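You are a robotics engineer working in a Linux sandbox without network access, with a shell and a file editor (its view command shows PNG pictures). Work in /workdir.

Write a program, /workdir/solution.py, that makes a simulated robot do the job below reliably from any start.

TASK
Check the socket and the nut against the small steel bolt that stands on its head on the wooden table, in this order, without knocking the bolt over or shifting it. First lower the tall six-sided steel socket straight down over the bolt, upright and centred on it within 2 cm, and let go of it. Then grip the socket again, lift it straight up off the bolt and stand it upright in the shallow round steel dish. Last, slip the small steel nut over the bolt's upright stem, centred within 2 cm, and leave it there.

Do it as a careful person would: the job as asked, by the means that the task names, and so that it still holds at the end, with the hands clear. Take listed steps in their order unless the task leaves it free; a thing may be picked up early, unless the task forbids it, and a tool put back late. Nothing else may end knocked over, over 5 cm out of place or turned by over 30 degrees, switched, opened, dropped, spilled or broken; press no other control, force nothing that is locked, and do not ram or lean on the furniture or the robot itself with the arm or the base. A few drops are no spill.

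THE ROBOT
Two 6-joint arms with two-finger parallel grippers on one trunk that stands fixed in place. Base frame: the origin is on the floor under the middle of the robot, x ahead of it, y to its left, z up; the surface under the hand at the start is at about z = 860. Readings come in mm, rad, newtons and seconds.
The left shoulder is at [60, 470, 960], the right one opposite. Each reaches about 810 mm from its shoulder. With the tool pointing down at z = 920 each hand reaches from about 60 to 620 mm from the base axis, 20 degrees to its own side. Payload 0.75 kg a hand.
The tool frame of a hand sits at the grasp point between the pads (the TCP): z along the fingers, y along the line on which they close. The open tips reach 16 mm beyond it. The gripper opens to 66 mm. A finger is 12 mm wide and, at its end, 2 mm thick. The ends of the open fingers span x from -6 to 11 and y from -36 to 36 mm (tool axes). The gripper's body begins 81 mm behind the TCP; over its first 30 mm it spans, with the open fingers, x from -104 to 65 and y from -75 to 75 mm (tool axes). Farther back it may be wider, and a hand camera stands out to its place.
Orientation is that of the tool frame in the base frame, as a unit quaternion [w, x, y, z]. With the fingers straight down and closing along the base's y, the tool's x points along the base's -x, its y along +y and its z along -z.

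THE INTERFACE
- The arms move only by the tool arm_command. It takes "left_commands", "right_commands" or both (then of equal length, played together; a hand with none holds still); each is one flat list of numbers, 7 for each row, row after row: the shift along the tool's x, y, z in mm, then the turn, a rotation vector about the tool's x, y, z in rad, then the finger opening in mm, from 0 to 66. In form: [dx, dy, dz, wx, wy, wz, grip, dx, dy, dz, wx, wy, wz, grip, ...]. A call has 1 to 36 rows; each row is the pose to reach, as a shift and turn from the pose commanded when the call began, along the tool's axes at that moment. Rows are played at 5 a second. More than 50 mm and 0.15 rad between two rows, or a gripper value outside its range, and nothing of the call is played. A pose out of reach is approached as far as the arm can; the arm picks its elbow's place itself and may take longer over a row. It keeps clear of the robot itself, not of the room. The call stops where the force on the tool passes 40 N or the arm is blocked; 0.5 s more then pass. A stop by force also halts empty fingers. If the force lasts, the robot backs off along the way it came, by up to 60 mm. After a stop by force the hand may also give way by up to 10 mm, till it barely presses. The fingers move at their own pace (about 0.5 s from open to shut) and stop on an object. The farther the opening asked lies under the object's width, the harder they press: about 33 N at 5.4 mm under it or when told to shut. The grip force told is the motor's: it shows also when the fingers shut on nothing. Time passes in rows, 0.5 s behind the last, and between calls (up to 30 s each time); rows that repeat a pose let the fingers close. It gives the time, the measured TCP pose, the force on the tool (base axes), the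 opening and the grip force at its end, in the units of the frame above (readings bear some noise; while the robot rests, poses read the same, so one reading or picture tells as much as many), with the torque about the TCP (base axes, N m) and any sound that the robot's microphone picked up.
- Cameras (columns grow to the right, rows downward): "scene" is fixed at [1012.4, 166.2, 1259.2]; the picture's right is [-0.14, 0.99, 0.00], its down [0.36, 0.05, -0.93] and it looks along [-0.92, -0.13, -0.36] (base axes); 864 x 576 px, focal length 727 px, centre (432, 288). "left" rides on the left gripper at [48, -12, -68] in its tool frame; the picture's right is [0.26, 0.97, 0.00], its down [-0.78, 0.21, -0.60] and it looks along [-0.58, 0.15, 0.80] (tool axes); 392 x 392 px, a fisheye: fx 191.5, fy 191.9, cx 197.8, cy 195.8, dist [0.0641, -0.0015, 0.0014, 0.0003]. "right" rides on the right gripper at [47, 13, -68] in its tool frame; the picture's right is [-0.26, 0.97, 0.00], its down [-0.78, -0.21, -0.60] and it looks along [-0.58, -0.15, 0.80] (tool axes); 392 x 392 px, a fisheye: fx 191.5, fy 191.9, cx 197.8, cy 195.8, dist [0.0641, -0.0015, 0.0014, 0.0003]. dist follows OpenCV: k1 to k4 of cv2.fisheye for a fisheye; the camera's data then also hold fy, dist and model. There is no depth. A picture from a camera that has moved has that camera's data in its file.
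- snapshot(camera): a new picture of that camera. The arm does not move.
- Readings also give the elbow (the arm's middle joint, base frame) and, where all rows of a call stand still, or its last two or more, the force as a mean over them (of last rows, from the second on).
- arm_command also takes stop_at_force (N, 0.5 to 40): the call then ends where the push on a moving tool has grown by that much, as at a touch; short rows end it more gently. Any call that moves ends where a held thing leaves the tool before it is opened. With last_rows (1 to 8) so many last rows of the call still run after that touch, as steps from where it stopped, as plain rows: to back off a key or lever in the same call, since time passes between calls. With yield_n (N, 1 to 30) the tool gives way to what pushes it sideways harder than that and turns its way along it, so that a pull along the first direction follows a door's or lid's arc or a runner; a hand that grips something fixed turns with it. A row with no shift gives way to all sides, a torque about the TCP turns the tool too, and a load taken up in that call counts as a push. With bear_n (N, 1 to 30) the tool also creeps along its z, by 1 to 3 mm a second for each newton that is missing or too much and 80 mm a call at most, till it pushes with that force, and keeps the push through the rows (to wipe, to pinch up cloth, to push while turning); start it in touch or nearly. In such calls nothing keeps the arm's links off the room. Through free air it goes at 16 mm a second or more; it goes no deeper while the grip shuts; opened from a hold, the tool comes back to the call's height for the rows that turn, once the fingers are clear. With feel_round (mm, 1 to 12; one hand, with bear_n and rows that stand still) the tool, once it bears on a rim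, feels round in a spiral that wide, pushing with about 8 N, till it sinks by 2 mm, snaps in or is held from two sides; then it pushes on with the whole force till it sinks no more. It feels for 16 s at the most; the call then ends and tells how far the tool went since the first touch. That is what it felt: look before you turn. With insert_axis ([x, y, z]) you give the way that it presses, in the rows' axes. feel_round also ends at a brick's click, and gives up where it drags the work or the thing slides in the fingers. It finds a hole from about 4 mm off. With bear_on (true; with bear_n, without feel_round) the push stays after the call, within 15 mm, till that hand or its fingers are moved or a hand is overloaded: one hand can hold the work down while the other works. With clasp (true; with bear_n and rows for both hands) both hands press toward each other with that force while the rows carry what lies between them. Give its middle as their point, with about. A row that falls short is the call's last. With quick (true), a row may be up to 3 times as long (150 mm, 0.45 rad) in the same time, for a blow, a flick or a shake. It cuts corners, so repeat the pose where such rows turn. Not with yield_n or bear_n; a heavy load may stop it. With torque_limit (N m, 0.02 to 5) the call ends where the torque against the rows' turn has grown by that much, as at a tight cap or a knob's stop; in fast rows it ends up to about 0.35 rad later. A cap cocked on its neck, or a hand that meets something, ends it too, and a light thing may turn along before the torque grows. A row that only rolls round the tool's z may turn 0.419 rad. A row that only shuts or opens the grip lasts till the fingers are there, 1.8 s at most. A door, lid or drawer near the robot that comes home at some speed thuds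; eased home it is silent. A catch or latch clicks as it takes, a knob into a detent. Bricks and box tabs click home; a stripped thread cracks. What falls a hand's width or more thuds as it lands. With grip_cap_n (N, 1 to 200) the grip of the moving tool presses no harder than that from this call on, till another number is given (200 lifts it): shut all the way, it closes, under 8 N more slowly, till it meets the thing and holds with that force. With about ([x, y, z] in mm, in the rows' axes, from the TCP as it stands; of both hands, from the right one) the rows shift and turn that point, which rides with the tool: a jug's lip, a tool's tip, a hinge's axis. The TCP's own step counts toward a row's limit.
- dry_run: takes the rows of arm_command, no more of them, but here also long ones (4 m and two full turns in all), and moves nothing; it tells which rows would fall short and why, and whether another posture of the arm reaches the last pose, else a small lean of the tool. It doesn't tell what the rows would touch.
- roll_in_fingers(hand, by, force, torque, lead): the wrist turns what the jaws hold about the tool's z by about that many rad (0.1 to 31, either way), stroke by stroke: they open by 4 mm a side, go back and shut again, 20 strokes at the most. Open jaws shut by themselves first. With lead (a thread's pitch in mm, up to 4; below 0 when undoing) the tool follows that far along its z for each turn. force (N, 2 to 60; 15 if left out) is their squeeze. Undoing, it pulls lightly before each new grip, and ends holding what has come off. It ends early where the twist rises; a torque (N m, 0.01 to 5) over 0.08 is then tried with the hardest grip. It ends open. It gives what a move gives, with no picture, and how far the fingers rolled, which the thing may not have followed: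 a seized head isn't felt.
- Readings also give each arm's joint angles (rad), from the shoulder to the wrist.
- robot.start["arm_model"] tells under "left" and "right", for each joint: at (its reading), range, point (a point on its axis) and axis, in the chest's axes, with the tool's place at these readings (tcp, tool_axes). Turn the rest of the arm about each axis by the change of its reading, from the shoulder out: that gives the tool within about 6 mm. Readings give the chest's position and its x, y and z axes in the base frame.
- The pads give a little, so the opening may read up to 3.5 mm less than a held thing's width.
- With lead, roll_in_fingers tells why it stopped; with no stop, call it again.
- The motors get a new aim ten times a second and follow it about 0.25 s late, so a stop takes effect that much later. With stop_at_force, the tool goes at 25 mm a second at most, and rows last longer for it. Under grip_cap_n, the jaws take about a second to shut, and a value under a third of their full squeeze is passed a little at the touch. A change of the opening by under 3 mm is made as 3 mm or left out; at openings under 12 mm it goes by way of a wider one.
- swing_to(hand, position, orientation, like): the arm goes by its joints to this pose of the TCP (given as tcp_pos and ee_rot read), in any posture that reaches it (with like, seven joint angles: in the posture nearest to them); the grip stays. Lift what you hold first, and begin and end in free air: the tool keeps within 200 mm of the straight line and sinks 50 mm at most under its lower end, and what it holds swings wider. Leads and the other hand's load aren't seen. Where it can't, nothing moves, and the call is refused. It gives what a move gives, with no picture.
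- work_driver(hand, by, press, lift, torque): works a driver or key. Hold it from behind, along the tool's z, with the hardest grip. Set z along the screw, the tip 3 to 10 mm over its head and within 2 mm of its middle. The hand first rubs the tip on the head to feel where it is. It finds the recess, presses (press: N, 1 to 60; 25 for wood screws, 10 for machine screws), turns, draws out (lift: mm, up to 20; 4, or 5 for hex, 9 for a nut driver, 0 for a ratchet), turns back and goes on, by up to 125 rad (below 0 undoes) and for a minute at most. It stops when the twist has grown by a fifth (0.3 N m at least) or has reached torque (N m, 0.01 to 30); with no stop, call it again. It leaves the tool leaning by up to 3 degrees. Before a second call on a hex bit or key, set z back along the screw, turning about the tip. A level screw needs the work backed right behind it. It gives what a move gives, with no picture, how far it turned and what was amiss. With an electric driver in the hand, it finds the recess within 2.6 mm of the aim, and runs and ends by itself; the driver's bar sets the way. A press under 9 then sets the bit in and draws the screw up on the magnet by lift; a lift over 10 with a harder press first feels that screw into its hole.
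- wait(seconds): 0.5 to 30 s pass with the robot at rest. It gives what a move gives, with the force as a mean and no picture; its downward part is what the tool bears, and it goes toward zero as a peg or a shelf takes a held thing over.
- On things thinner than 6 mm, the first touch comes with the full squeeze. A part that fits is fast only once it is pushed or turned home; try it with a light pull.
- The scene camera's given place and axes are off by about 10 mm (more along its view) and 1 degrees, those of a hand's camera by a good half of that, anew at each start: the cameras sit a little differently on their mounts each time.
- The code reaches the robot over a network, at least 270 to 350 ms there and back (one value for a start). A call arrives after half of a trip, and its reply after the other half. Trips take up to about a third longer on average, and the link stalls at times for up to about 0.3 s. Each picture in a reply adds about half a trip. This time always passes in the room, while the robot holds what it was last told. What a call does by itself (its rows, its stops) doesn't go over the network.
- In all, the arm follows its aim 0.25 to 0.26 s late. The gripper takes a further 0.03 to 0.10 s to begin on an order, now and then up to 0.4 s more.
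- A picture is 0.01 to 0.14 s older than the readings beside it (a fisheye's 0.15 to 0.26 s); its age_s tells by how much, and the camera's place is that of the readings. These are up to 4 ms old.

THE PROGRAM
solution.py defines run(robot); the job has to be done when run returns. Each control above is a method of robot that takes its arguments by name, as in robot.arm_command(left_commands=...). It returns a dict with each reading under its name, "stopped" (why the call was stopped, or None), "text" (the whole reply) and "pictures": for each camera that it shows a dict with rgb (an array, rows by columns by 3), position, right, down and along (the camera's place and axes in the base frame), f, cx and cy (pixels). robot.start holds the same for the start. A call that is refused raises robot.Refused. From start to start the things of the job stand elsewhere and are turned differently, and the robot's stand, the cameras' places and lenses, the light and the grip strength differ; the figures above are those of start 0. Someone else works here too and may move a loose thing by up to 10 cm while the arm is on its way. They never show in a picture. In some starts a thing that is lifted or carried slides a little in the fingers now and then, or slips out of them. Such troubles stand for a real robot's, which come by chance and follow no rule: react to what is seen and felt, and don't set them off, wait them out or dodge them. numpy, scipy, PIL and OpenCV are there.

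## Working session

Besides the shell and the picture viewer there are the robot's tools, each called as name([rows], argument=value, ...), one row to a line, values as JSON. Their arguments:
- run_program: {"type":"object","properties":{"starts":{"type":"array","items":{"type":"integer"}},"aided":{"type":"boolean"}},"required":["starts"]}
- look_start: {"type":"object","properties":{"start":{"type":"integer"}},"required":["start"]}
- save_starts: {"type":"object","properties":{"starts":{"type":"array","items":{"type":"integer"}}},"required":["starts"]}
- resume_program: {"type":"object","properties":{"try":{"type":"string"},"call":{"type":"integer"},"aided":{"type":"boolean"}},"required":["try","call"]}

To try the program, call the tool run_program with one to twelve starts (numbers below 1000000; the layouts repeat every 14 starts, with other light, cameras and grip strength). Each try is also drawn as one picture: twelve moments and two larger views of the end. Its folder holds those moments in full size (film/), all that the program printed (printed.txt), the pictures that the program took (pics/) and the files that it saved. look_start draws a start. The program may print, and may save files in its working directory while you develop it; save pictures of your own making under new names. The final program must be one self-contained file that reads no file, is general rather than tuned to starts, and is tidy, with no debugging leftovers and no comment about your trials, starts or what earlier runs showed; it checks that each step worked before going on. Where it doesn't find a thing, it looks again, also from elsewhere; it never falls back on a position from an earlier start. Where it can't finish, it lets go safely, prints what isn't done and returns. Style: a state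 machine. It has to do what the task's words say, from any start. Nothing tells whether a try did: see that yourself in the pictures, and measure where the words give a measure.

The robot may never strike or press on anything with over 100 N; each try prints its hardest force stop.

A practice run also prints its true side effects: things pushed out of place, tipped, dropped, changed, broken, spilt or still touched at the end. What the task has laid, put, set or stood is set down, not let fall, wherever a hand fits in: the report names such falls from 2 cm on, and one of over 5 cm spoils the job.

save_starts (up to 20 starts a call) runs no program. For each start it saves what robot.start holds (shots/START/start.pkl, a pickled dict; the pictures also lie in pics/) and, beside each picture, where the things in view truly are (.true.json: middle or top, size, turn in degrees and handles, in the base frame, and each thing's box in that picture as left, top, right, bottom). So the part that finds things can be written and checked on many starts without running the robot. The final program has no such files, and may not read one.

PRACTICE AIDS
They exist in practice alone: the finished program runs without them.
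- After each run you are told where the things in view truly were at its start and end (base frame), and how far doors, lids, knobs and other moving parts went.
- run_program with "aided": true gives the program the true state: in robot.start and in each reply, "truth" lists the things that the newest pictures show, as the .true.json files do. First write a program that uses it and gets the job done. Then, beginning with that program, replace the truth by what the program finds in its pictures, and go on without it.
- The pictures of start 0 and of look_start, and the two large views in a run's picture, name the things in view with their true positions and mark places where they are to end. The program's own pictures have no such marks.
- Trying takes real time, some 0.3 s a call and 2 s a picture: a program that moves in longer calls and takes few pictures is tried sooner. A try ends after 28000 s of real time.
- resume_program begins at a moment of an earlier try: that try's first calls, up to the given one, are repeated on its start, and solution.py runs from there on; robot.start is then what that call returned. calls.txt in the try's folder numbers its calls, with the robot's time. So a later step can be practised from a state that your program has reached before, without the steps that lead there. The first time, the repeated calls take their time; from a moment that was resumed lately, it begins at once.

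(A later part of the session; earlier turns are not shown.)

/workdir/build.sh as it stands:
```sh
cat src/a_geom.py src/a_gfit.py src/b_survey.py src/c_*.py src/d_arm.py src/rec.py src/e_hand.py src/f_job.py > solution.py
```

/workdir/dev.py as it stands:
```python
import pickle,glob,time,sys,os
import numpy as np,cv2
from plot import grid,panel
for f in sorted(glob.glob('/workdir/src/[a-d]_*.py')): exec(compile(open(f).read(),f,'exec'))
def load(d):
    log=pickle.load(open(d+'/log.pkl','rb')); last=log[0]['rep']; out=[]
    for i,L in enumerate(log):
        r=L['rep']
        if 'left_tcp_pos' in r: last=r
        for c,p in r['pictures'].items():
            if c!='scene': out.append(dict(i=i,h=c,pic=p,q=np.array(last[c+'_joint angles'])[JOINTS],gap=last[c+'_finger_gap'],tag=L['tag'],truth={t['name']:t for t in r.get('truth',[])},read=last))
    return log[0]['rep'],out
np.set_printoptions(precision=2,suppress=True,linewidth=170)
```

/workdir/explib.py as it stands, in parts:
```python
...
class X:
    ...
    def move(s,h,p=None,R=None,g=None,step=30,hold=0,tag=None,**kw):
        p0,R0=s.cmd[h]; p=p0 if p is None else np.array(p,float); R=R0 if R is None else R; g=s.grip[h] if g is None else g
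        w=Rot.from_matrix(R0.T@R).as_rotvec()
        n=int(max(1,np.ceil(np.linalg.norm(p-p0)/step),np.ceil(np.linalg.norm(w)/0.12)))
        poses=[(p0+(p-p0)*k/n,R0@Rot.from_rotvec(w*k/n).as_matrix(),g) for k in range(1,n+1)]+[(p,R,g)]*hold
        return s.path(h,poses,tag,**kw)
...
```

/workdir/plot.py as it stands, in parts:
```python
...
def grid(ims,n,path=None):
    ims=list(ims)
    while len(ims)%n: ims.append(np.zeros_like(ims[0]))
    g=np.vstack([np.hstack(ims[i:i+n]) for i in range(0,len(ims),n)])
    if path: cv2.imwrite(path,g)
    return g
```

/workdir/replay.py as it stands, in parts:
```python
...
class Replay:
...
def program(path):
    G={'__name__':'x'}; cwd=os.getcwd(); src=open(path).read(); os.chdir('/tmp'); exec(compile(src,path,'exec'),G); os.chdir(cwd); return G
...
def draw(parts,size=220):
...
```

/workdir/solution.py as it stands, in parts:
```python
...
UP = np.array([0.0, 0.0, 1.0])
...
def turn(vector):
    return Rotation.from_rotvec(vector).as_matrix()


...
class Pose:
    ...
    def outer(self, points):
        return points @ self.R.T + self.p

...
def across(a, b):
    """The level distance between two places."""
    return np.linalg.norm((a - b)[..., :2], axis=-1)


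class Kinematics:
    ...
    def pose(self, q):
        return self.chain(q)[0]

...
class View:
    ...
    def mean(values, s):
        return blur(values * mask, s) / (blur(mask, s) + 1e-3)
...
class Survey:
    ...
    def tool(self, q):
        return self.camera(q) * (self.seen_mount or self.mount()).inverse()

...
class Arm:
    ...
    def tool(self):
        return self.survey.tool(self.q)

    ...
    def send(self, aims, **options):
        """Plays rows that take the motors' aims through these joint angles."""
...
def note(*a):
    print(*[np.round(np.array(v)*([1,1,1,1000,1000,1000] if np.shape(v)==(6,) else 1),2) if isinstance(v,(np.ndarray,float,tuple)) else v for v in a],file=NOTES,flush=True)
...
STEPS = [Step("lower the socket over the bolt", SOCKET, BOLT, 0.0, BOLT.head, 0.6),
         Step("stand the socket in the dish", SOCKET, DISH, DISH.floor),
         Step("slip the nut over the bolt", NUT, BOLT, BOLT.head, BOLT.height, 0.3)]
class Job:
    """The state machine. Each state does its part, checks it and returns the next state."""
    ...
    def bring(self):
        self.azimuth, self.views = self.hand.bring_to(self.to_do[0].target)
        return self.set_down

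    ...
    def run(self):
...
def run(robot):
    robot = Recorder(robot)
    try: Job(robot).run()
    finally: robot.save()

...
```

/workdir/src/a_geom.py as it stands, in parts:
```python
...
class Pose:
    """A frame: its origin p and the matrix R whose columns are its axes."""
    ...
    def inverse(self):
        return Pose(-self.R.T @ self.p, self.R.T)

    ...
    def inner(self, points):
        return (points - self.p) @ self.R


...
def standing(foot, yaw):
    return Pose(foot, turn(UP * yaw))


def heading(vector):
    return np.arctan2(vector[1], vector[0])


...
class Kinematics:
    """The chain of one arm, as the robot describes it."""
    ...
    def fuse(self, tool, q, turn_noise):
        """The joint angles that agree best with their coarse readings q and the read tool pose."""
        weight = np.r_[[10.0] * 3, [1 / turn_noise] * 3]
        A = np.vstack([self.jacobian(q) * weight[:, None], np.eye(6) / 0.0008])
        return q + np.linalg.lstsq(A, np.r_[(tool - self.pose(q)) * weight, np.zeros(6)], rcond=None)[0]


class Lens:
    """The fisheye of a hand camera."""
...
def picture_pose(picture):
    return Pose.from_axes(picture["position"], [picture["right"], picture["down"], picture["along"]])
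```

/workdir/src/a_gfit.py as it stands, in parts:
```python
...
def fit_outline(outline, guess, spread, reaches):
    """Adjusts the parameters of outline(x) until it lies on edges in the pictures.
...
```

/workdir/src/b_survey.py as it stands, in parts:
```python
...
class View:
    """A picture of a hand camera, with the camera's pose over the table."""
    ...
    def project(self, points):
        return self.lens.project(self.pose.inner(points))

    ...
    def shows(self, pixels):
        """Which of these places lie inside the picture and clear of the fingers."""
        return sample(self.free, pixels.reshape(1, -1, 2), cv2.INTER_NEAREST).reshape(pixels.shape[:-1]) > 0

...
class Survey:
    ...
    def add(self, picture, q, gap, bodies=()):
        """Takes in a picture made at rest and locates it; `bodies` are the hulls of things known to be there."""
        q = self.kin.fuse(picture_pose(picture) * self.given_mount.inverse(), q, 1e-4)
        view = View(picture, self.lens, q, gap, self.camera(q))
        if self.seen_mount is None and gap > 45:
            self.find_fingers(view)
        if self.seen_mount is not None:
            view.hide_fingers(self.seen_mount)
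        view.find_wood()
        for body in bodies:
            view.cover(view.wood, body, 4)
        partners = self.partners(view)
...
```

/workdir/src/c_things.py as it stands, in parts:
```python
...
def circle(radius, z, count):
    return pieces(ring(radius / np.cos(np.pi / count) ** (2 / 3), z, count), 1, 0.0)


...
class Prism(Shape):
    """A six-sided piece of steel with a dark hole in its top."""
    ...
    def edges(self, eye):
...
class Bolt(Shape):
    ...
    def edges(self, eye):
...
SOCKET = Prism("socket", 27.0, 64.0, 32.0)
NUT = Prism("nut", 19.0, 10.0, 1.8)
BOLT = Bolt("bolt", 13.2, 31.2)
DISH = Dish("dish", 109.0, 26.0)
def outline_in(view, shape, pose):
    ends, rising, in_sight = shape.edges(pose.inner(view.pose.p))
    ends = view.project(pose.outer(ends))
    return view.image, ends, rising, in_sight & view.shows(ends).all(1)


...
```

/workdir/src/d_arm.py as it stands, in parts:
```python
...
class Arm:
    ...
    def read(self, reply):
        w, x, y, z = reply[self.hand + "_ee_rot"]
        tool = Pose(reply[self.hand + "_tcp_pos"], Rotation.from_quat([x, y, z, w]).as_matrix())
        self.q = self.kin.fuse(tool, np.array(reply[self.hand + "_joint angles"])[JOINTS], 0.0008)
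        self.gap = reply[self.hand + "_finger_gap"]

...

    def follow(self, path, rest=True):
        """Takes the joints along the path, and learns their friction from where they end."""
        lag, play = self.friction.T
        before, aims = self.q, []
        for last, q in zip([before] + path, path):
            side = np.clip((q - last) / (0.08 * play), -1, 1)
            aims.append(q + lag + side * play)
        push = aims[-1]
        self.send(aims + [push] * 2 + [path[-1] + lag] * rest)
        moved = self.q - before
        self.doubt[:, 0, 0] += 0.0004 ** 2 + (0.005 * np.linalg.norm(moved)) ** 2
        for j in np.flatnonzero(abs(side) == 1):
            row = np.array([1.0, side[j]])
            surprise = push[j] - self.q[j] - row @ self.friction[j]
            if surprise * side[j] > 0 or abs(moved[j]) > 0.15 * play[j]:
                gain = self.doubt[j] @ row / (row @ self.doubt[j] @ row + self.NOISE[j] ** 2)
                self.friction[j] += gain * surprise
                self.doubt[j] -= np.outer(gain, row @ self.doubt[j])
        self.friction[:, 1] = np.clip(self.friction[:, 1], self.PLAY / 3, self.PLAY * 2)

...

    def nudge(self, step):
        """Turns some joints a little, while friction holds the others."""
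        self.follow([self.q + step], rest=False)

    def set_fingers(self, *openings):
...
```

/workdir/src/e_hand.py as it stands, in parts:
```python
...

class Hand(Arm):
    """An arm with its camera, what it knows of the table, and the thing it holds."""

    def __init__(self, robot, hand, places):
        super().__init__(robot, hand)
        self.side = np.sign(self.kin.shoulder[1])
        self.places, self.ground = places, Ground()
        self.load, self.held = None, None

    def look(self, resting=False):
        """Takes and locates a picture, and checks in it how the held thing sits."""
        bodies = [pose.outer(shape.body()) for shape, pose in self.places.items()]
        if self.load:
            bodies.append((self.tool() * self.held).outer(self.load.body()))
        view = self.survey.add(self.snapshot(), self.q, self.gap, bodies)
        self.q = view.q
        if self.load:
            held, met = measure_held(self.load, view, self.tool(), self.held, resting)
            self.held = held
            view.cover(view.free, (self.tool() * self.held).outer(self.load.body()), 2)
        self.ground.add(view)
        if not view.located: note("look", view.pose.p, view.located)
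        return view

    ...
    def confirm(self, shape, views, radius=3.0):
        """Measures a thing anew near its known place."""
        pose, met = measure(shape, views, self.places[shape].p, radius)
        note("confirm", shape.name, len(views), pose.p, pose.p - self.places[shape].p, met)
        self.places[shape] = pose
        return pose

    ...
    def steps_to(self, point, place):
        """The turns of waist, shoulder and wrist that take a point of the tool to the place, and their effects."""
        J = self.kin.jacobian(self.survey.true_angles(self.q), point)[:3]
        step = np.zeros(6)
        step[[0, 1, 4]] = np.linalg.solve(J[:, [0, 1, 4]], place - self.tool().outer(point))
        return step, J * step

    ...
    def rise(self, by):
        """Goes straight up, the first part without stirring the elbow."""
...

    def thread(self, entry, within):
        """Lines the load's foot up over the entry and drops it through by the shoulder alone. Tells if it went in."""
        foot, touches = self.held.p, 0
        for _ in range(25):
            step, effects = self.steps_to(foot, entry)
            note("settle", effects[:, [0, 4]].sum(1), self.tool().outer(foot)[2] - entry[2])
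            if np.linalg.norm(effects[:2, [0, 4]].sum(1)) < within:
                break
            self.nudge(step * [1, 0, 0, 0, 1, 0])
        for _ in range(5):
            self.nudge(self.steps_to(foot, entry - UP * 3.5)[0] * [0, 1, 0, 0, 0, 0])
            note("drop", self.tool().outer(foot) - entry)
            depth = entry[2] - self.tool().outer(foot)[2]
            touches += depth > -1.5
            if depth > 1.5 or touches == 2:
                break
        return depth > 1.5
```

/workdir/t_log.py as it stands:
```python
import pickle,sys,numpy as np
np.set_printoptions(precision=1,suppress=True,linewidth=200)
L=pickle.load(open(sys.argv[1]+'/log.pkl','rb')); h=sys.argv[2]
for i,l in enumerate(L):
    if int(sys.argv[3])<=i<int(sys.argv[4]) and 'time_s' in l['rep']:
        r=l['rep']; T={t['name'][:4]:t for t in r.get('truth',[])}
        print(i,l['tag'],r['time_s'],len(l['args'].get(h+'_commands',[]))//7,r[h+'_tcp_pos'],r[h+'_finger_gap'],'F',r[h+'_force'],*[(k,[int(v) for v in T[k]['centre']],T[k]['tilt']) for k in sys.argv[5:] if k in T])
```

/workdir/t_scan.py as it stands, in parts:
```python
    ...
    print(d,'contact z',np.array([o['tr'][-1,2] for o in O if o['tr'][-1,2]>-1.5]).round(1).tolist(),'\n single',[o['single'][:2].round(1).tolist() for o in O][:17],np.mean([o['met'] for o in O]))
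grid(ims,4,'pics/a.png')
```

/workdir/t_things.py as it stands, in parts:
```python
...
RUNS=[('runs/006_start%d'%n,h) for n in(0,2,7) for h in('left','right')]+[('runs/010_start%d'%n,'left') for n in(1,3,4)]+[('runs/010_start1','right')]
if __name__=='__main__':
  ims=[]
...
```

```bash
cd /workdir && for s in 1 7; do grep -E "^(X|TROUBLE|plan)" runs/018_start$s/notes.txt | sed 's/  */ /g' | cut -c1-260; done
```

```text
plan nut [0.24 4.71 0.2 ] -0.47
X 0 settled tilt 0.21 [-0.35 -0.15 8.38] [0, 0, 28] 13 0 [343.0, 87.0]
X 0 touch [-1.28 -0.42 -0.17] [-1, 1, 20] 12 0 [343.0, 87.0]
X 0 hook [ 0.68 -0.65 0.39] [-1, 0, 20] 12 2 [344.0, 86.0]
X 0 hook [ 0.87 -0.6 0.58] [0, 0, 21] 12 3 [344.0, 86.0]
X 0 drop [ 1.91 -0.68 -1.17] [0, 0, 19] 12 4 [344.0, 86.0]
X 0 drop [ 1.65 -1.13 -1.5 ] [0, 0, 18] 12 4 [344.0, 85.0]
X 0 drop [ 1.71 -1.21 -1.62] [0, 0, 18] 12 3 [344.0, 85.0]
X 0 out [-1.06 0.13 5.66] [-1, 2, 26] 12 0 [344.0, 86.0]
X 1 settled tilt 0.21 [-0.95 0.38 7.51] [-1, 2, 28] 12 0 [344.0, 86.0]
X 1 touch [-2.59 -0.44 -0. ] [-1, 2, 20] 11 0 [344.0, 86.0]
X 1 touch [-2.03 -0.13 0.1 ] [-1, 1, 20] 12 1 [344.0, 86.0]
X 1 hook [ 1.47 -0.14 1.21] [0, 0, 20] 12 6 [344.0, 84.0]
X 1 drop [ 2.44 -0.27 0.75] [0, 0, 20] 13 8 [345.0, 84.0]
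X 1 drop [ 2.91 -0.24 0.75] [0, -1, 20] 13 8 [345.0, 84.0]
X 1 drop [2.88 0.09 0.85] [0, 0, 20] 13 9 [345.0, 83.0]
X 1 out [ 0.01 -0.38 6.35] [0, 0, 27] 13 0 [344.0, 86.0]
X 2 settled tilt 0.15 [-0.44 0.22 8.1 ] [1, 0, 29] 9 0 [344.0, 86.0]
X 2 touch [-1. -0.36 0.92] [0, 0, 21] 9 0 [344.0, 86.0]
X 2 touch [-0.9 -0.32 0.93] [0, 0, 21] 9 0 [344.0, 86.0]
X 2 hook [ 0.43 -0.67 1.1 ] [0, 0, 21] 9 0 [344.0, 85.0]
X 2 hook [ 0.71 -0.76 1.26] [0, -1, 21] 9 0 [344.0, 85.0]
X 2 hook [ 0.9 -0.75 1.36] [0, -1, 22] 9 0 [344.0, 85.0]
X 2 drop [ 2.61 -0.31 1.26] [1, -2, 21] 9 0 [344.0, 85.0]
X 2 drop [ 2.94 -0.2 1.33] [1, -2, 21] 9 0 [344.0, 85.0]
X 2 drop [ 3. -0.06 1.14] [1, -2, 21] 9 0 [344.0, 85.0]
X 2 out [-0.17 -0.37 5.75] [0, 0, 26] 8 0 [344.0, 85.0]
X 3 settled tilt 0.15 [0.03 0.53 8.79] [1, -1, 29] 9 0 [344.0, 85.0]
X 3 touch [-0.54 -0.12 0.78] [1, 0, 21] 8 0 [344.0, 85.0]
X 3 touch [-0.32 0.03 0.77] [1, 0, 21] 8 0 [344.0, 85.0]
X 3 hook [1.14 0.15 0.9 ] [1, -1, 21] 8 0 [345.0, 85.0]
X 3 drop [1.71 0.38 0.95] [1, -1, 21] 8 0 [345.0, 84.0]
X 3 drop [2.11 0.46 0.97] [1, -1, 21] 9 0 [345.0, 84.0]
X 3 drop [2.57 0.68 0.96] [1, -1, 21] 9 0 [345.0, 84.0]
X 3 out [-0.88 0.06 5.31] [0, 1, 26] 8 0 [345.0, 84.0]
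X 4 settled tilt 0.28 [-0.69 0.19 7.31] [0, 2, 28] 16 0 [345.0, 84.0]
X 4 touch [-2.22 -0.67 -0.45] [-1, 2, 20] 15 1 [345.0, 84.0]
X 4 hook [ 1.41 -0.65 0.73] [0, 0, 21] 16 5 [346.0, 83.0]
X 4 drop [ 3.01 -0.47 0.42] [0, 0, 20] 17 8 [346.0, 82.0]
X 4 drop [ 2.95 -0.4 0.47] [0, 0, 20] 16 8 [346.0, 82.0]
X 4 drop [ 3.28 -0.28 0.44] [0, 0, 20] 16 8 [346.0, 82.0]
X 4 out [-0.76 0.67 8.25] [0, 1, 29] 16 0 [346.0, 84.0]
X 5 settled tilt 0.28 [ 0.17 0.61 10.46] [1, 0, 31] 17 0 [346.0, 84.0]
X 5 touch [-1.11 1.01 0.84] [1, 2, 21] 16 0 [346.0, 83.0]
X 5 touch [-0.1 1.16 0.85] [1, 2, 21] 16 0 [346.0, 83.0]
X 5 hook [1.33 0.65 1. ] [1, 0, 22] 16 0 [346.0, 83.0]
X 5 drop [3.18 1.54 1.33] [1, 1, 22] 16 0 [347.0, 81.0]
X 5 drop [3.28 1.58 1.34] [2, 1, 22] 16 0 [347.0, 81.0]
X 5 drop [3.35 1.63 1.3 ] [1, 0, 22] 16 0 [348.0, 81.0]
X 5 out [-0.58 1.14 6.36] [-1, 4, 27] 16 0 [348.0, 81.0]
X 6 settled tilt 0.21 [ 0.07 0.57 10.16] [1, 0, 31] 13 0 [348.0, 81.0]
X 6 touch [-1.33 0.31 0.27] [0, 1, 21] 11 0 [348.0, 81.0]
X 6 touch [-1.07 0.42 0.22] [0, 1, 21] 11 0 [348.0, 81.0]
X 6 hook [0.3 0.85 0.65] [1, 1, 21] 12 0 [348.0, 80.0]
X 6 hook [0.45 0.83 0.76] [1, 1, 22] 12 0 [348.0, 80.0]
X 6 hook [2.32 1.22 1.38] [2, -1, 22] 12 0 [348.0, 80.0]
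X 6 drop [2.41 1.35 1.09] [2, -1, 22] 12 0 [348.0, 80.0]
X 6 drop [2.54 1.48 1.1 ] [2, -1, 22] 12 0 [348.0, 80.0]
X 6 drop [3.13 1.45 0.44] [3, -1, 22] 9 0 [348.0, 80.0]
X 6 out [ 0.16 -0.11 7.36] [0, 1, 29] 9 0 [348.0, 80.0]
X 7 settled tilt None [0.27 0.03 5.5 ] [1, -1, 26] 1 0 [348.0, 80.0]
X 7 touch [-0.49 -0.39 -0.05] [1, 0, 20] 1 0 [348.0, 80.0]
X 7 felt [ 0.35 0.5 -0.29] [1, -2, 20] 1 0 [348.0, 81.0]
X ['chest position: [-0.2, -0.2, 959.9]', 'chest axes: [[1.0, 0.0, 0.0002], [0.0, 1.0, 0.0], [-0.0002, 0.0, 1.0]]']
plan nut [0.3 0.95 0.3 ] -0.03
X 0 settled tilt 0.21 [-0.76 0.12 7.72] [2, 3, 27] 15 0 [425.0, -17.0]
X 0 touch [-0.98 0.69 3.48] [2, 3, 22] 14 0 [425.0, -17.0]
X 0 touch [-0.63 0.78 3.26] [2, 3, 22] 14 0 [425.0, -17.0]
X 0 touch [-0.4 0.85 3.22] [2, 3, 22] 13 0 [425.0, -17.0]
X 0 touch [0.08 0.86 3.17] [1, 3, 22] 12 0 [426.0, -17.0]
X 0 touch [0.55 0.88 2.94] [1, 4, 22] 11 0 [426.0, -17.0]
X 0 hook [1.37 1.11 3.52] [2, 4, 22] 11 0 [426.0, -17.0]
X 0 drop [2.74 1.06 3.26] [3, 4, 22] 10 0 [426.0, -16.0]
X 0 drop [3.48 1.18 2.27] [3, 5, 21] 6 0 [426.0, -16.0]
X 0 drop [3.61 1.23 2.32] [3, 5, 21] 5 0 [426.0, -16.0]
X 0 out [-0.4 0.1 4.39] [1, 1, 23] 4 0 [426.0, -16.0]
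X 1 settled tilt 0.21 [-0.34 -0.73 16.39] [2, 2, 39] 26 0 [426.0, -16.0]
X 1 touch [-2.06 0.7 1.85] [0, 1, 24] 25 0 [426.0, -16.0]
X 1 touch [-1.09 0.68 12.09] [0, 2, 34] 25 0 [426.0, -16.0]
X 1 touch [-1.31 1.22 11.89] [0, 2, 34] 25 0 [426.0, -16.0]
X 1 touch [-1.62 1.69 14.54] [-1, 2, 37] 25 0 [426.0, -16.0]
X 1 touch [-1.66 1.94 18.12] [-1, 2, 40] 26 0 [426.0, -16.0]
```

```bash
cd /workdir
cat > t_held.py <<'EOF'
from replay import *
d=sys.argv[1]; G=program(d+'/solution.py'); T=[]; B=[]; S=[]
def truth():
    return G['JOB'].robot.known
A=G['Arm']; send=A.send
def hook(self,*a,**k):
    send(self,*a,**k)
    if self.load is G['NUT'] and 'nut' in {t['name'] for t in G['R'].log[G['R'].k]['rep']['truth']}:
        P=self.tool()*self.held; T.append((G['R'].k,P.outer(np.array([0,0,5.])),truth()['nut']['centre'],np.arctan2(P.R[1,0],P.R[0,0])))
A.send=hook
def pack(v): return dict(image=v.image,free=v.free,cam=(v.pose.p,v.pose.R),gap=v.gap,lens=v.lens.__dict__|{'pixels':0,'all_rays':0})
me=G['measure']
def hook2(shape,views,near,radius):
    r=me(shape,views,near,radius); B.append((G['R'].k,shape.name,r[0].p.copy(),truth()[G['NAMES'][shape]]['centre'],r[1],[pack(v) for v in views],r[0].R)); return r
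G['measure']=hook2
mh=G['measure_held']
def hook3(shape,view,tool,held,*a):
    h,met=mh(shape,view,tool,held,*a); S.append(dict(view=pack(view),tool=(tool.p,tool.R),before=(held.p,held.R),held=(h.p,h.R),k=G['R'].k,met=met,name=shape.name)); return h,met
G['measure_held']=hook3
G['note']=lambda *a:0
os.chdir('/tmp'); r=Replay('/workdir/'+d); G['R']=r; G['JOB']=G['Job'](G['Recorder'](r))
try: G['JOB'].run()
except End: pass
pickle.dump((T,B,S),open('/tmp/held_%s.pkl'%d[5:],'wb'))
EOF
(for d in 018_start1 016_start4 016_start7; do python3 t_held.py runs/$d >/dev/null; done) & (for d in 016_start1 016_start8; do python3 t_held.py runs/$d >/dev/null; done); wait
cat > t_x.py <<'EOF'
from dev import *
for d in ('018_start1','016_start1','016_start4','016_start7','016_start8'):
    T,B,S=pickle.load(open('/tmp/held_%s.pkl'%d,'rb')); R=turn(UP*T[-1][3])
    B=[b for b in B if b[1]=='bolt' and len(b[5])==3]; B=[b for i,b in enumerate(B) if i==0 or not np.array_equal(b[5][0]['image'],B[i-1][5][0]['image'])]
    eb=np.array([(b[3]-b[2])@R for b in B])[:,:2]; T=[t for t in T if across(t[1],B[0][2])<10]
    e=np.array([(t[2]-t[1])@R for t in T])
    print(d,'bolt',eb.mean(0),eb.std(0),len(eb),'nut',*[c.mean(0) for c in np.array_split(e,3)],'diff',e.mean(0)[:2]-eb.mean(0))
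EOF
python3 t_x.py
```

```text
018_start1 bolt [-5.37 -0.54] [0.2  0.25] 8 nut [-4.19 -0.21 -0.29] [-4.05 -0.18  0.03] [-4.06 -0.05  0.43] diff [1.27 0.4 ]
016_start1 bolt [-0.69  5.21] [0.62 0.17] 4 nut [-0.8   3.79 -0.09] [-0.68  4.68  0.68] [-1.24  4.78  1.05] diff [-0.21 -0.8 ]
016_start4 bolt [ -0.86 -12.9 ] [0.1  0.29] 4 nut [ -1.07 -12.26   0.42] [ -1.26 -12.38   0.94] [ -1.81 -12.19   1.4 ] diff [-0.52  0.63]
016_start7 bolt [ 1.58 -5.33] [0.25 0.27] 4 nut [ 0.88 -4.74  0.51] [ 1.15 -4.7   1.21] [ 1.13 -4.46  1.29] diff [-0.53  0.7 ]
016_start8 bolt [-2.33 10.64] [0.21 0.2 ] 4 nut [-2.26 11.03  0.27] [-2.4  11.03  0.81] [-2.33 11.    0.82] diff [0.   0.39]
```

```bash
cd /workdir && cat > t_x.py <<'EOF'
from dev import *
from replay import draw
def unpack(s):
    v=View.__new__(View); L=Lens.__new__(Lens); L.__dict__=s['lens']; v.lens=L; v.image=s['image']; v.free=s['free']; v.pose=Pose(*s['cam']); v.gap=s['gap']; return v
if __name__=='__main__':
  ims=[]
  for d in ('018_start1','016_start4','016_start7','016_start8'):
    T,B,S=pickle.load(open('/tmp/held_%s.pkl'%d,'rb'))
    b=[b for b in B if b[1]=='bolt' and len(b[5])==3][0]
    ims+=draw([outline_in(unpack(v),BOLT,Pose(b[2],b[6])) for v in b[5]],290)
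    for s in (S[0],S[4]):
        v=unpack(s['view']); P=Pose(*s['tool'])*Pose(*s['held']); ends,_,ok=NUT.edges(P.inner(v.pose.p))
        ims+=draw([(v.image,v.project(P.outer(ends)),0,ok)],290)
  grid(ims,5,'pics/a.png')
EOF
python3 t_x.py; cp t_x.py unp.py
```

```text
(no output)
```

View /workdir/pics/a.png

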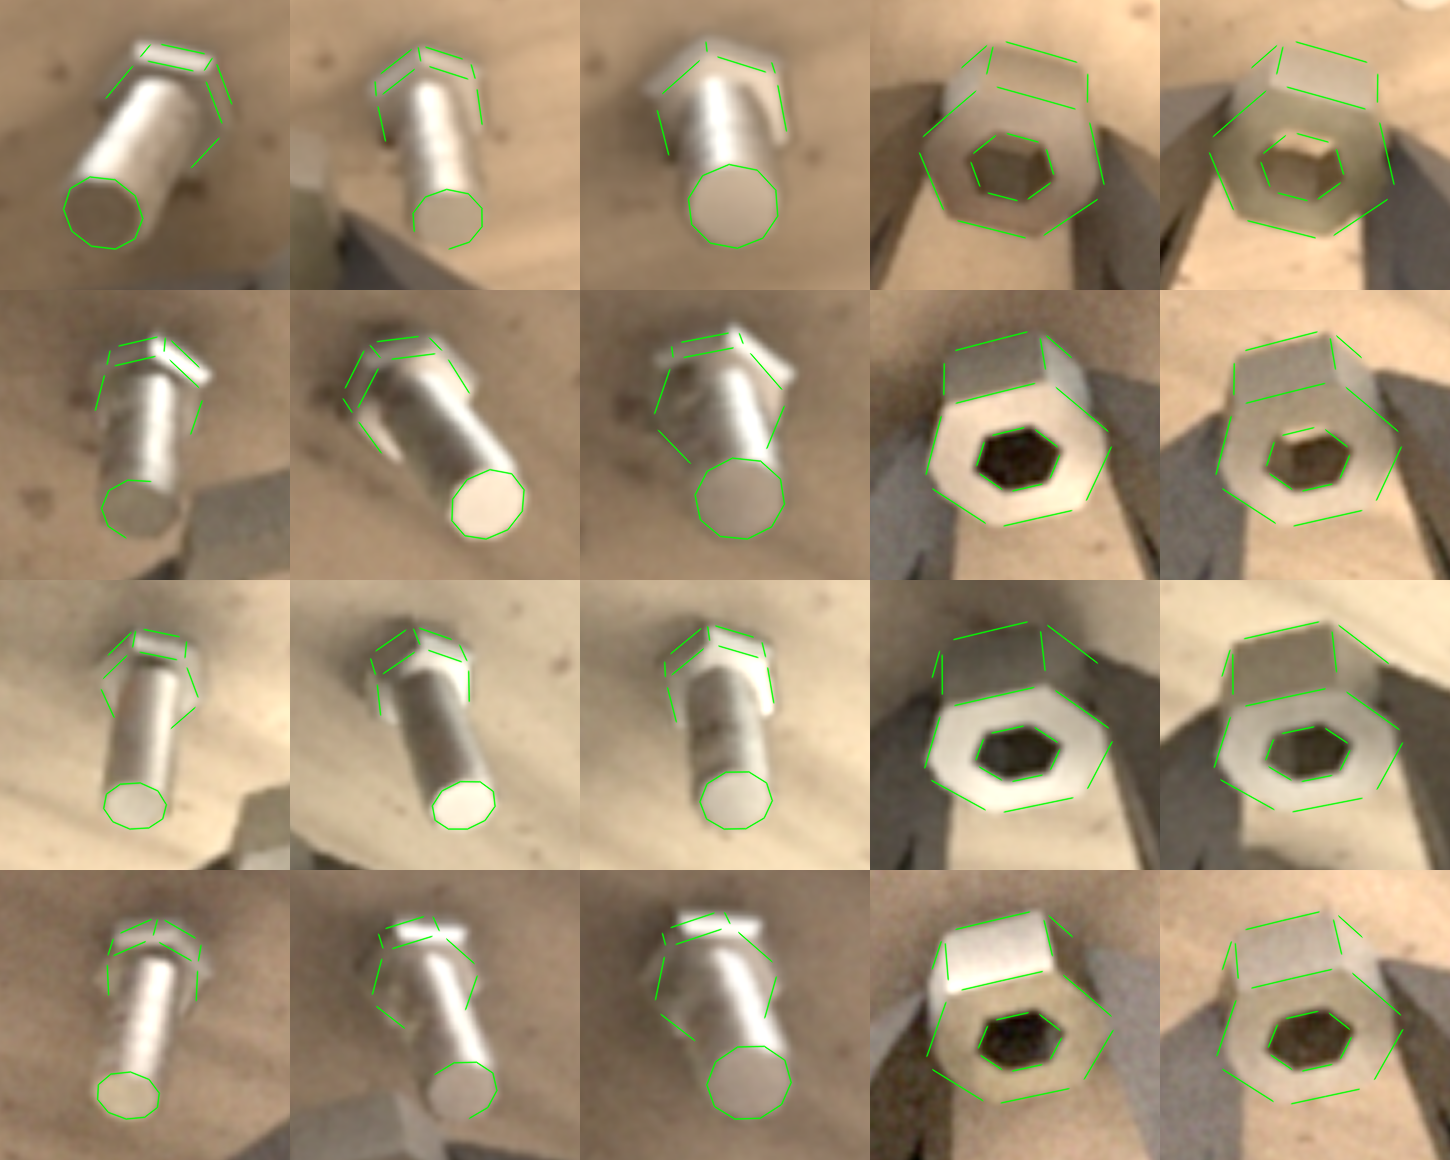

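```bash
cd /workdir && cat > t_x.py <<'EOF'
from unp import *
def tipfit(views,p,free_z):
    def outline(x):
        out=[]
        for v in views:
            e=v.project(circle(x[3],0,12)+x[:3]); out.append((v.image,e,False,v.shows(e).all(1)))
        return out
    return fit_outline(outline,np.r_[p[:2],891.2,3.9],[1,1,2 if free_z else 1e-3,0.3 if free_z else 1e-3],(1.5,1,1))
for d in ('018_start1','016_start4','016_start7','016_start8'):
    T,B,S=pickle.load(open('/tmp/held_%s.pkl'%d,'rb')); R=turn(UP*T[-1][3])
    N=[b for b in B if b[1]=='nut']
    B=[b for b in B if b[1]=='bolt' and len(b[5])==3]; B=[b for i,b in enumerate(B) if i==0 or not np.array_equal(b[5][0]['image'],B[i-1][5][0]['image'])]
    for b in B[:3]:
        V=[unpack(v) for v in b[5]]; x,sd,met=tipfit(V,b[2],True)
        print(d,'3D',(x[:3]-b[2])@R,'r %.2f sdz %.2f'%(x[3],sd[2]),'each',*[((tipfit([v],b[2],False)[0][:3]-b[2])@R)[:2] for v in V])
    k=len(N)-1; V=[unpack(v) for v in N[k-3][5]+N[k][5]]
    def outline(x): return [outline_in(v,Prism('n',x[3],x[4],1),standing([x[0],x[1],860+x[2]],x[5])) for v in V]
    x,sd,met=fit_outline(outline,[*N[k][2][:2],0,19,10,heading(N[k][6][:,0])],[1,1,1,.5,1,.03],(1.5,1,1))
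    Rn=turn(UP*heading(-np.array(S[0]['tool'][1])[:,0])); P=Pose(*S[0]['tool'])*Pose(*S[0]['held'])
    print('   nut',len(V),(np.r_[x[:2],860]-N[k][2])@Rn,'z,w,h',x[2:5],sd[2:5],'first look',(P.p-N[k][2])@Rn,'inspect',(N[k-3][2]-N[k][2])@Rn)
EOF
python3 t_x.py
```

```text
018_start1 3D [-0.29 -0.19 31.76] r 3.81 sdz 0.12 each [ 0.15 -0.06] [-0.14  0.26] [-0.2  -0.09]
018_start1 3D [-0.18 -0.02 31.57] r 3.87 sdz 0.13 each [ 0.11 -0.05] [-0.03  0.24] [-0.13 -0.01]
018_start1 3D [-0.18 -0.05 31.51] r 3.83 sdz 0.13 each [ 0.12 -0.05] [-0.1   0.25] [-0.16 -0.05]
   nut 5 [-0.29 -0.06  0.  ] z,w,h [ 0.66 18.9   9.4 ] [0.17 0.06 0.11] first look [-0.71  1.93 -0.05] inspect [-0.3   0.05  0.  ]
016_start4 3D [-0.26 -0.09 31.58] r 3.89 sdz 0.11 each [-0.5  -0.68] [0.   0.04] [-0.14 -0.01]
016_start4 3D [-0.2   0.01 31.53] r 3.86 sdz 0.13 each [ 0.04 -0.1 ] [0.02 0.07] [-0.04 -0.01]
016_start4 3D [-0.25 -0.01 31.63] r 3.91 sdz 0.11 each [ 0.05 -0.09] [-0.01  0.11] [ 0.29 -0.19]
   nut 5 [ 0.38 -0.07  0.  ] z,w,h [ 0.03 19.06  9.41] [0.16 0.04 0.1 ] first look [ 0.39  1.33 -0.12] inspect [0.57 0.05 0.  ]
016_start7 3D [ 0.17  0.02 30.97] r 3.88 sdz 0.12 each [0.02 0.19] [-0.03 -0.02] [ 0.08 -0.17]
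016_start7 3D [-0.2   0.07 31.38] r 3.83 sdz 0.12 each [-0.02  0.02] [-0.03  0.05] [ 0.18 -0.3 ]
016_start7 3D [-0.22  0.02 31.38] r 3.80 sdz 0.13 each [-0.03 -0.22] [-0.06  0.01] [ 0.08 -0.06]
   nut 5 [ 0.5  -0.11  0.  ] z,w,h [-0.08 18.99  9.48] [0.09 0.03 0.07] first look [-0.09  1.67  0.17] inspect [ 0.3  -0.17  0.  ]
016_start8 3D [-0.28 -0.02 31.74] r 3.89 sdz 0.10 each [ 0.1  -0.29] [0.23 0.09] [-0.04  0.01]
016_start8 3D [-0.35  0.01 31.77] r 3.84 sdz 0.09 each [ 0.14 -0.18] [-0.02  0.16] [-0.04  0.01]
016_start8 3D [-0.45 -0.02 31.9 ] r 3.85 sdz 0.10 each [ 0.08 -0.26] [0.07 0.15] [-0.13  0.03]
   nut 5 [ 0.32 -0.05  0.  ] z,w,h [-0.17 18.93  9.66] [0.11 0.04 0.07] first look [-0.16 -0.46  0.06] inspect [0.22 0.   0.  ]
```

```bash
cd /workdir
cat > t_x.py <<'EOF'
from dev import *
for d,h in (('018_start1','left'),('016_start4','right'),('016_start7','right'),('016_start8','right'),('016_start8','left')):
    st,P=load('runs/'+d); kin=Kinematics(st,h); gm=kin.tool.inverse()*picture_pose(st['pictures'][h]); E=[]
    for p in P[2:]:
        if p['h']!=h: continue
        r=p['read']; w,x,y,z=r[h+'_ee_rot']; tool=Pose(r[h+'_tcp_pos'],Rotation.from_quat([x,y,z,w]).as_matrix())
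        t2=picture_pose(p['pic'])*gm.inverse()
        q1=kin.fuse(tool,p['q'],0.0008); q2=kin.fuse(t2,q1,1e-4); a,b=kin.pose(q1),kin.pose(q2)
        E.append(np.r_[(b.p-a.p)@a.R,(b-a)[3:]@a.R*1000,(t2.p-tool.p)@a.R])
    E=np.array(E); print(d,h,gm.p,'\n   ',E.mean(0),E.std(0))
print(st['arm_model']['left']['tcp'],st['left_tcp_pos'],st['chest position'],st['pictures']['left']['position'],st['pictures']['left']['right'])
EOF
python3 t_x.py
```

```text
018_start1 left [ 47.4  -14.05 -68.42] 
    [-0.82  0.63  0.28  0.76 -0.91  0.09 -1.28  0.91  0.3 ] [0.28 0.26 0.17 0.89 1.11 0.84 0.36 0.38 0.2 ]
016_start4 right [ 48.37  11.88 -67.94] 
    [-0.04  0.89 -0.1   0.52 -0.4  -0.13  0.1   1.05 -0.07] [0.14 0.21 0.16 0.4  0.54 0.62 0.17 0.25 0.17]
016_start7 right [ 48.16  11.46 -67.91] 
    [ 0.14  0.73 -0.3   1.48 -0.34 -0.24  0.46  0.93 -0.33] [0.18 0.26 0.18 0.5  0.7  0.66 0.22 0.28 0.21]
016_start8 right [ 48.25  13.49 -67.98] 
    [-0.35  0.17  0.14 -0.41 -0.74 -0.03 -0.58  0.17  0.16] [0.34 0.31 0.3  0.53 0.61 0.56 0.43 0.39 0.33]
016_start8 left [ 45.99 -13.35 -68.4 ] 
    [-0.19  0.49  0.23  0.7  -0.01 -0.16 -0.13  0.66  0.3 ] [0.12 0.22 0.38 0.42 0.36 0.42 0.11 0.23 0.42]
[271.1, 102.4, 151.0] [271.2, 102.4, 1111.0] [0.0, -0.1, 960.1] [ 225.6   88.4 1179.6] [-0.25  0.97  0.01]
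```

```bash
cd /workdir
cat > t_x.py <<'EOF'
from dev import *
for d,h in (('016_start4','right'),('016_start8','right'),('016_start1','left')):
    st,P=load('runs/'+d); kin=Kinematics(st,h); gm=kin.tool.inverse()*picture_pose(st['pictures'][h]); E=[]
    T,B,S=pickle.load(open('/tmp/held_%s.pkl'%d,'rb')); cams={s['k']:Pose(*s['view']['cam']) for s in S}; X=[]
    for p in P[2:]:
        if p['h']!=h or p['i'] not in cams or p['tag']!='set_down': continue
        r=p['read']; w,x,y,z=r[h+'_ee_rot']; tool=Pose(r[h+'_tcp_pos'],Rotation.from_quat([x,y,z,w]).as_matrix())
        t2=picture_pose(p['pic'])*gm.inverse()
        q1=kin.fuse(tool,p['q'],0.0008); q2=kin.fuse(t2,q1,1e-4); vo=(cams[p['i']]*gm.inverse()).p
        X.append([p['i'],*(kin.pose(q1).p-vo),*(kin.pose(q2).p-vo),*(kin.pose(p['q']).p-vo),*(tool.p-t2.p)])
    X=np.array(X); D=np.diff(X,axis=0); D=D[D[:,0]<12]
    print(d,len(D),'read',D[:,1:4].std(0),'pic',D[:,4:7].std(0),'joints',D[:,7:10].std(0),'read-pic',D[:,10:].std(0))
EOF
python3 t_x.py; for s in 4 8; do grep -B9 "TROUBLE" runs/016_start$s/notes.txt | sed 's/  */ /g' | cut -c1-150; done; python3 t_log.py runs/016_start4 right 30 46 nut | cut -c1-150
```

```text
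016_start4 39 read [0.4  0.41 0.24] pic [0.38 0.37 0.22] joints [0.45 0.49 0.51] read-pic [0.24 0.23 0.21]
016_start8 40 read [0.15 0.26 0.18] pic [0.14 0.29 0.16] joints [0.37 0.45 0.52] read-pic [0.2  0.21 0.24]
016_start1 40 read [1.54 1.83 0.31] pic [1.34 1.74 0.3 ] joints [1.62 1.9  0.6 ] read-pic [0.36 0.28 0.24]
plan nut [0.22 1.18 0.2 ] 0.31
move over [ 369.37 -157.29 964.35] [ 351.92 -123.29 917.65] 897.65
confirm nut 1 [ 351.71 -121.15 860. ] [0.55 4.02 0. ] 0.13
confirm nut 2 [ 349.85 -122.64 860. ] [-1.86 -1.49 0. ] 0.32
lower [1.05 0.53 7.3 ] 6.0
lower [-0.43 0.97 3.35] 5.11
lower [-0.06 -0.26 0.57] 2.34
confirm nut 3 [ 349.75 -123.6 860. ] [-0.09 -0.96 0. ] 0.29
at grasp [-0.84 1.06 -0.35] [-0.69 1.1 0.51]
TROUBLE take the fingers shut to 0.0 mm and not on the nut [ 351.07 -121.38 879.5 ]
plan nut [0.35 1.46 0.3 ] 0.5
move over [ 325.94 -114.38 963.4 ] [318.86 -97.42 918.21] 898.21
confirm nut 1 [321.07 -96.31 860. ] [2.3 1.95 0. ] 0.3
confirm nut 2 [320.79 -95.71 860. ] [-0.28 0.6 0. ] 0.28
lower [ 0.19 -0.63 5.34] 6.0
lower [-0.6 -0.26 1.55] 3.74
lower [-0.19 -0.16 0.2 ] 1.5
confirm nut 3 [321.08 -95.47 860. ] [0.29 0.24 0. ] 0.3
at grasp [-0.9 0.28 0.4 ] [-0.17 1. -0.12]
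TROUBLE take the fingers shut to 0.0 mm and not on the nut [322.89 -94.91 879.26]
30 take 64.6 9 [359.0, -132.0, 916.9] 50.2 F [-5.9, -7.2, -0.3] ('nut', [354, -64, 865], 0)
32 take 68.1 9 [358.7, -127.0, 889.8] 50.2 F [-1.5, -3.7, 0.3] ('nut', [354, -64, 865], 0)
34 take 70.3 3 [358.1, -127.3, 885.7] 50.2 F [-1.6, -1.4, 3.6] ('nut', [354, -64, 865], 0)
35 take 71.8 3 [356.6, -126.8, 881.7] 50.2 F [-0.1, -2.7, 5.0] ('nut', [354, -64, 865], 0)
36 take 73.2 3 [357.0, -128.0, 878.9] 50.2 F [-0.9, -0.9, 4.1] ('nut', [354, -64, 865], 0)
38 take 76.3 6 [357.5, -128.4, 878.5] 0.0 F [-3.1, -3.9, 3.3] ('nut', [354, -64, 865], 0)
39 recover 77.9 2 [357.4, -128.5, 878.2] 49.8 F [-3.3, -3.3, 2.8] ('nut', [354, -64, 865], 0)
40 recover 80.0 6 [356.2, -130.2, 907.1] 49.8 F [0.5, 1.3, -5.9] ('nut', [354, -64, 865], 0)
42 take 83.2 8 [332.8, -122.3, 958.6] 49.8 F [-0.5, -0.6, -5.0] ('nut', [354, -64, 865], 0)
44 take 86.1 6 [370.5, -155.0, 961.0] 49.8 F [3.9, 2.4, -2.3] ('nut', [354, -64, 865], 0)
```

```bash
cd /workdir
python3 - <<'EOF'
def sub(f,a,b):
    s=open(f).read(); assert a in s,(f,a); open(f,'w').write(s.replace(a,b))
sub('src/b_survey.py','''        q = self.kin.fuse(picture_pose(picture) * self.given_mount.inverse(), q, 1e-4)
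''','')
sub('src/e_hand.py','''        self.q = view.q
''','')
sub('src/c_things.py','19.0, 10.0, 1.8','19.0, 9.5, 1.8')
sub('src/c_things.py','13.2, 31.2','13.2, 31.6')
sub('src/d_arm.py','def follow(self, path, rest=True):','def follow(self, path, rest=True, creep=0.0):')
sub('src/d_arm.py','aims.append(q + lag + side * play)','aims.append(q + lag + (side + creep) * play)')
sub('src/d_arm.py','''    def nudge(self, step):
        """Turns some joints a little, while friction holds the others."""
        self.follow([self.q + step], rest=False)
''','''    def nudge(self, step, creep=0.0):
        """Turns some joints a little, while friction holds the others.
        A joint that is pushed by only a share `creep` of its play moves on slowly until the next move."""
        self.follow([self.q + step * min(1.0, 0.03 / (abs(step).max() + 1e-9))], False, creep)

    def wait(self):
        self.read(self.robot.wait(seconds=0.5))
''')
s=open('src/e_hand.py').read(); a=s.index('    def thread(')
s=s[:a]+'''    def thread(self, entry, within):
        """Lines the load's foot up over the entry and lets the shoulder creep down, so that no other joint stirs.
        Tells if it went in."""
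        foot, sinking, heights = self.held.p, False, []
        for count in range(120):
            step, effects = self.steps_to(foot, entry)
            height, off = self.tool().outer(foot)[2] - entry[2], effects[:2, [0, 4]]
            lined_up = np.linalg.norm(off.sum(1)) < within * (1 + count / 80)
            sideways = np.zeros(6)
            sideways[[0, 4]] = step[[0, 4]] * (np.linalg.norm(off, axis=0) > within / 2)
            heights = heights + [height] if sinking else []
            note("thread", off.sum(1), height, sinking, lined_up)
            if height < -2.0:
                return True
            if height < 0.8 and len(heights) > 4 and heights[-5] - height < 0.2:
                return False
            if sinking and (height < 0.5 or lined_up and (len(heights) < 3 or heights[-3] - height > 0.25)):
                self.wait()
            elif height > 5.0 or height < 1.4:
                self.nudge(self.steps_to(foot, entry + UP * 3.5)[0] * SHOULDER + sideways)
                sinking = False
            else:
                self.nudge(sideways, 0.55 * SHOULDER * np.sign(step))
                sinking = True
        return False
'''
s=s.replace('\n\n\nclass Hand(Arm)','\nSHOULDER = np.eye(6)[1]\n\n\nclass Hand(Arm)')
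open('src/e_hand.py','w').write(s)
EOF
cat > exp14.py <<'EOF'
STEPS[:]=STEPS[2:]
def truth(job):
    k=job.robot.known; return (np.array(k['nut']['centre'])-k['bolt']['centre']).astype(int).tolist(),k['nut']['tilt'],k['bolt']['tilt'],k['bolt']['centre'][:2]
def set_down(self):
    hand=self.hand
    for trial in range(10):
        if trial and (ok or trial%2==0): hand.rise(6); self.bring()
        hand.look(); foot=hand.held.p
        target=hand.confirm(BOLT,self.views).p
        F=standing(target+UP*31.4,self.azimuth); n=len(self.robot.log)
        ok=hand.thread(F.p,0.2)
        note('X',trial,ok,len(self.robot.log)-n,F.inner(hand.tool().outer(foot)),*truth(self))
        for _ in range(5):
            if F.inner(hand.tool().outer(foot))[2]>3: break
            hand.nudge(hand.steps_to(foot,F.p+UP*6)[0]*SHOULDER)
        if self.robot.known['bolt']['tilt']>20: break
Job.set_down=set_down
EOF
sh build.sh && cat exp14.py >> solution.py
```

```text
(no output)
```

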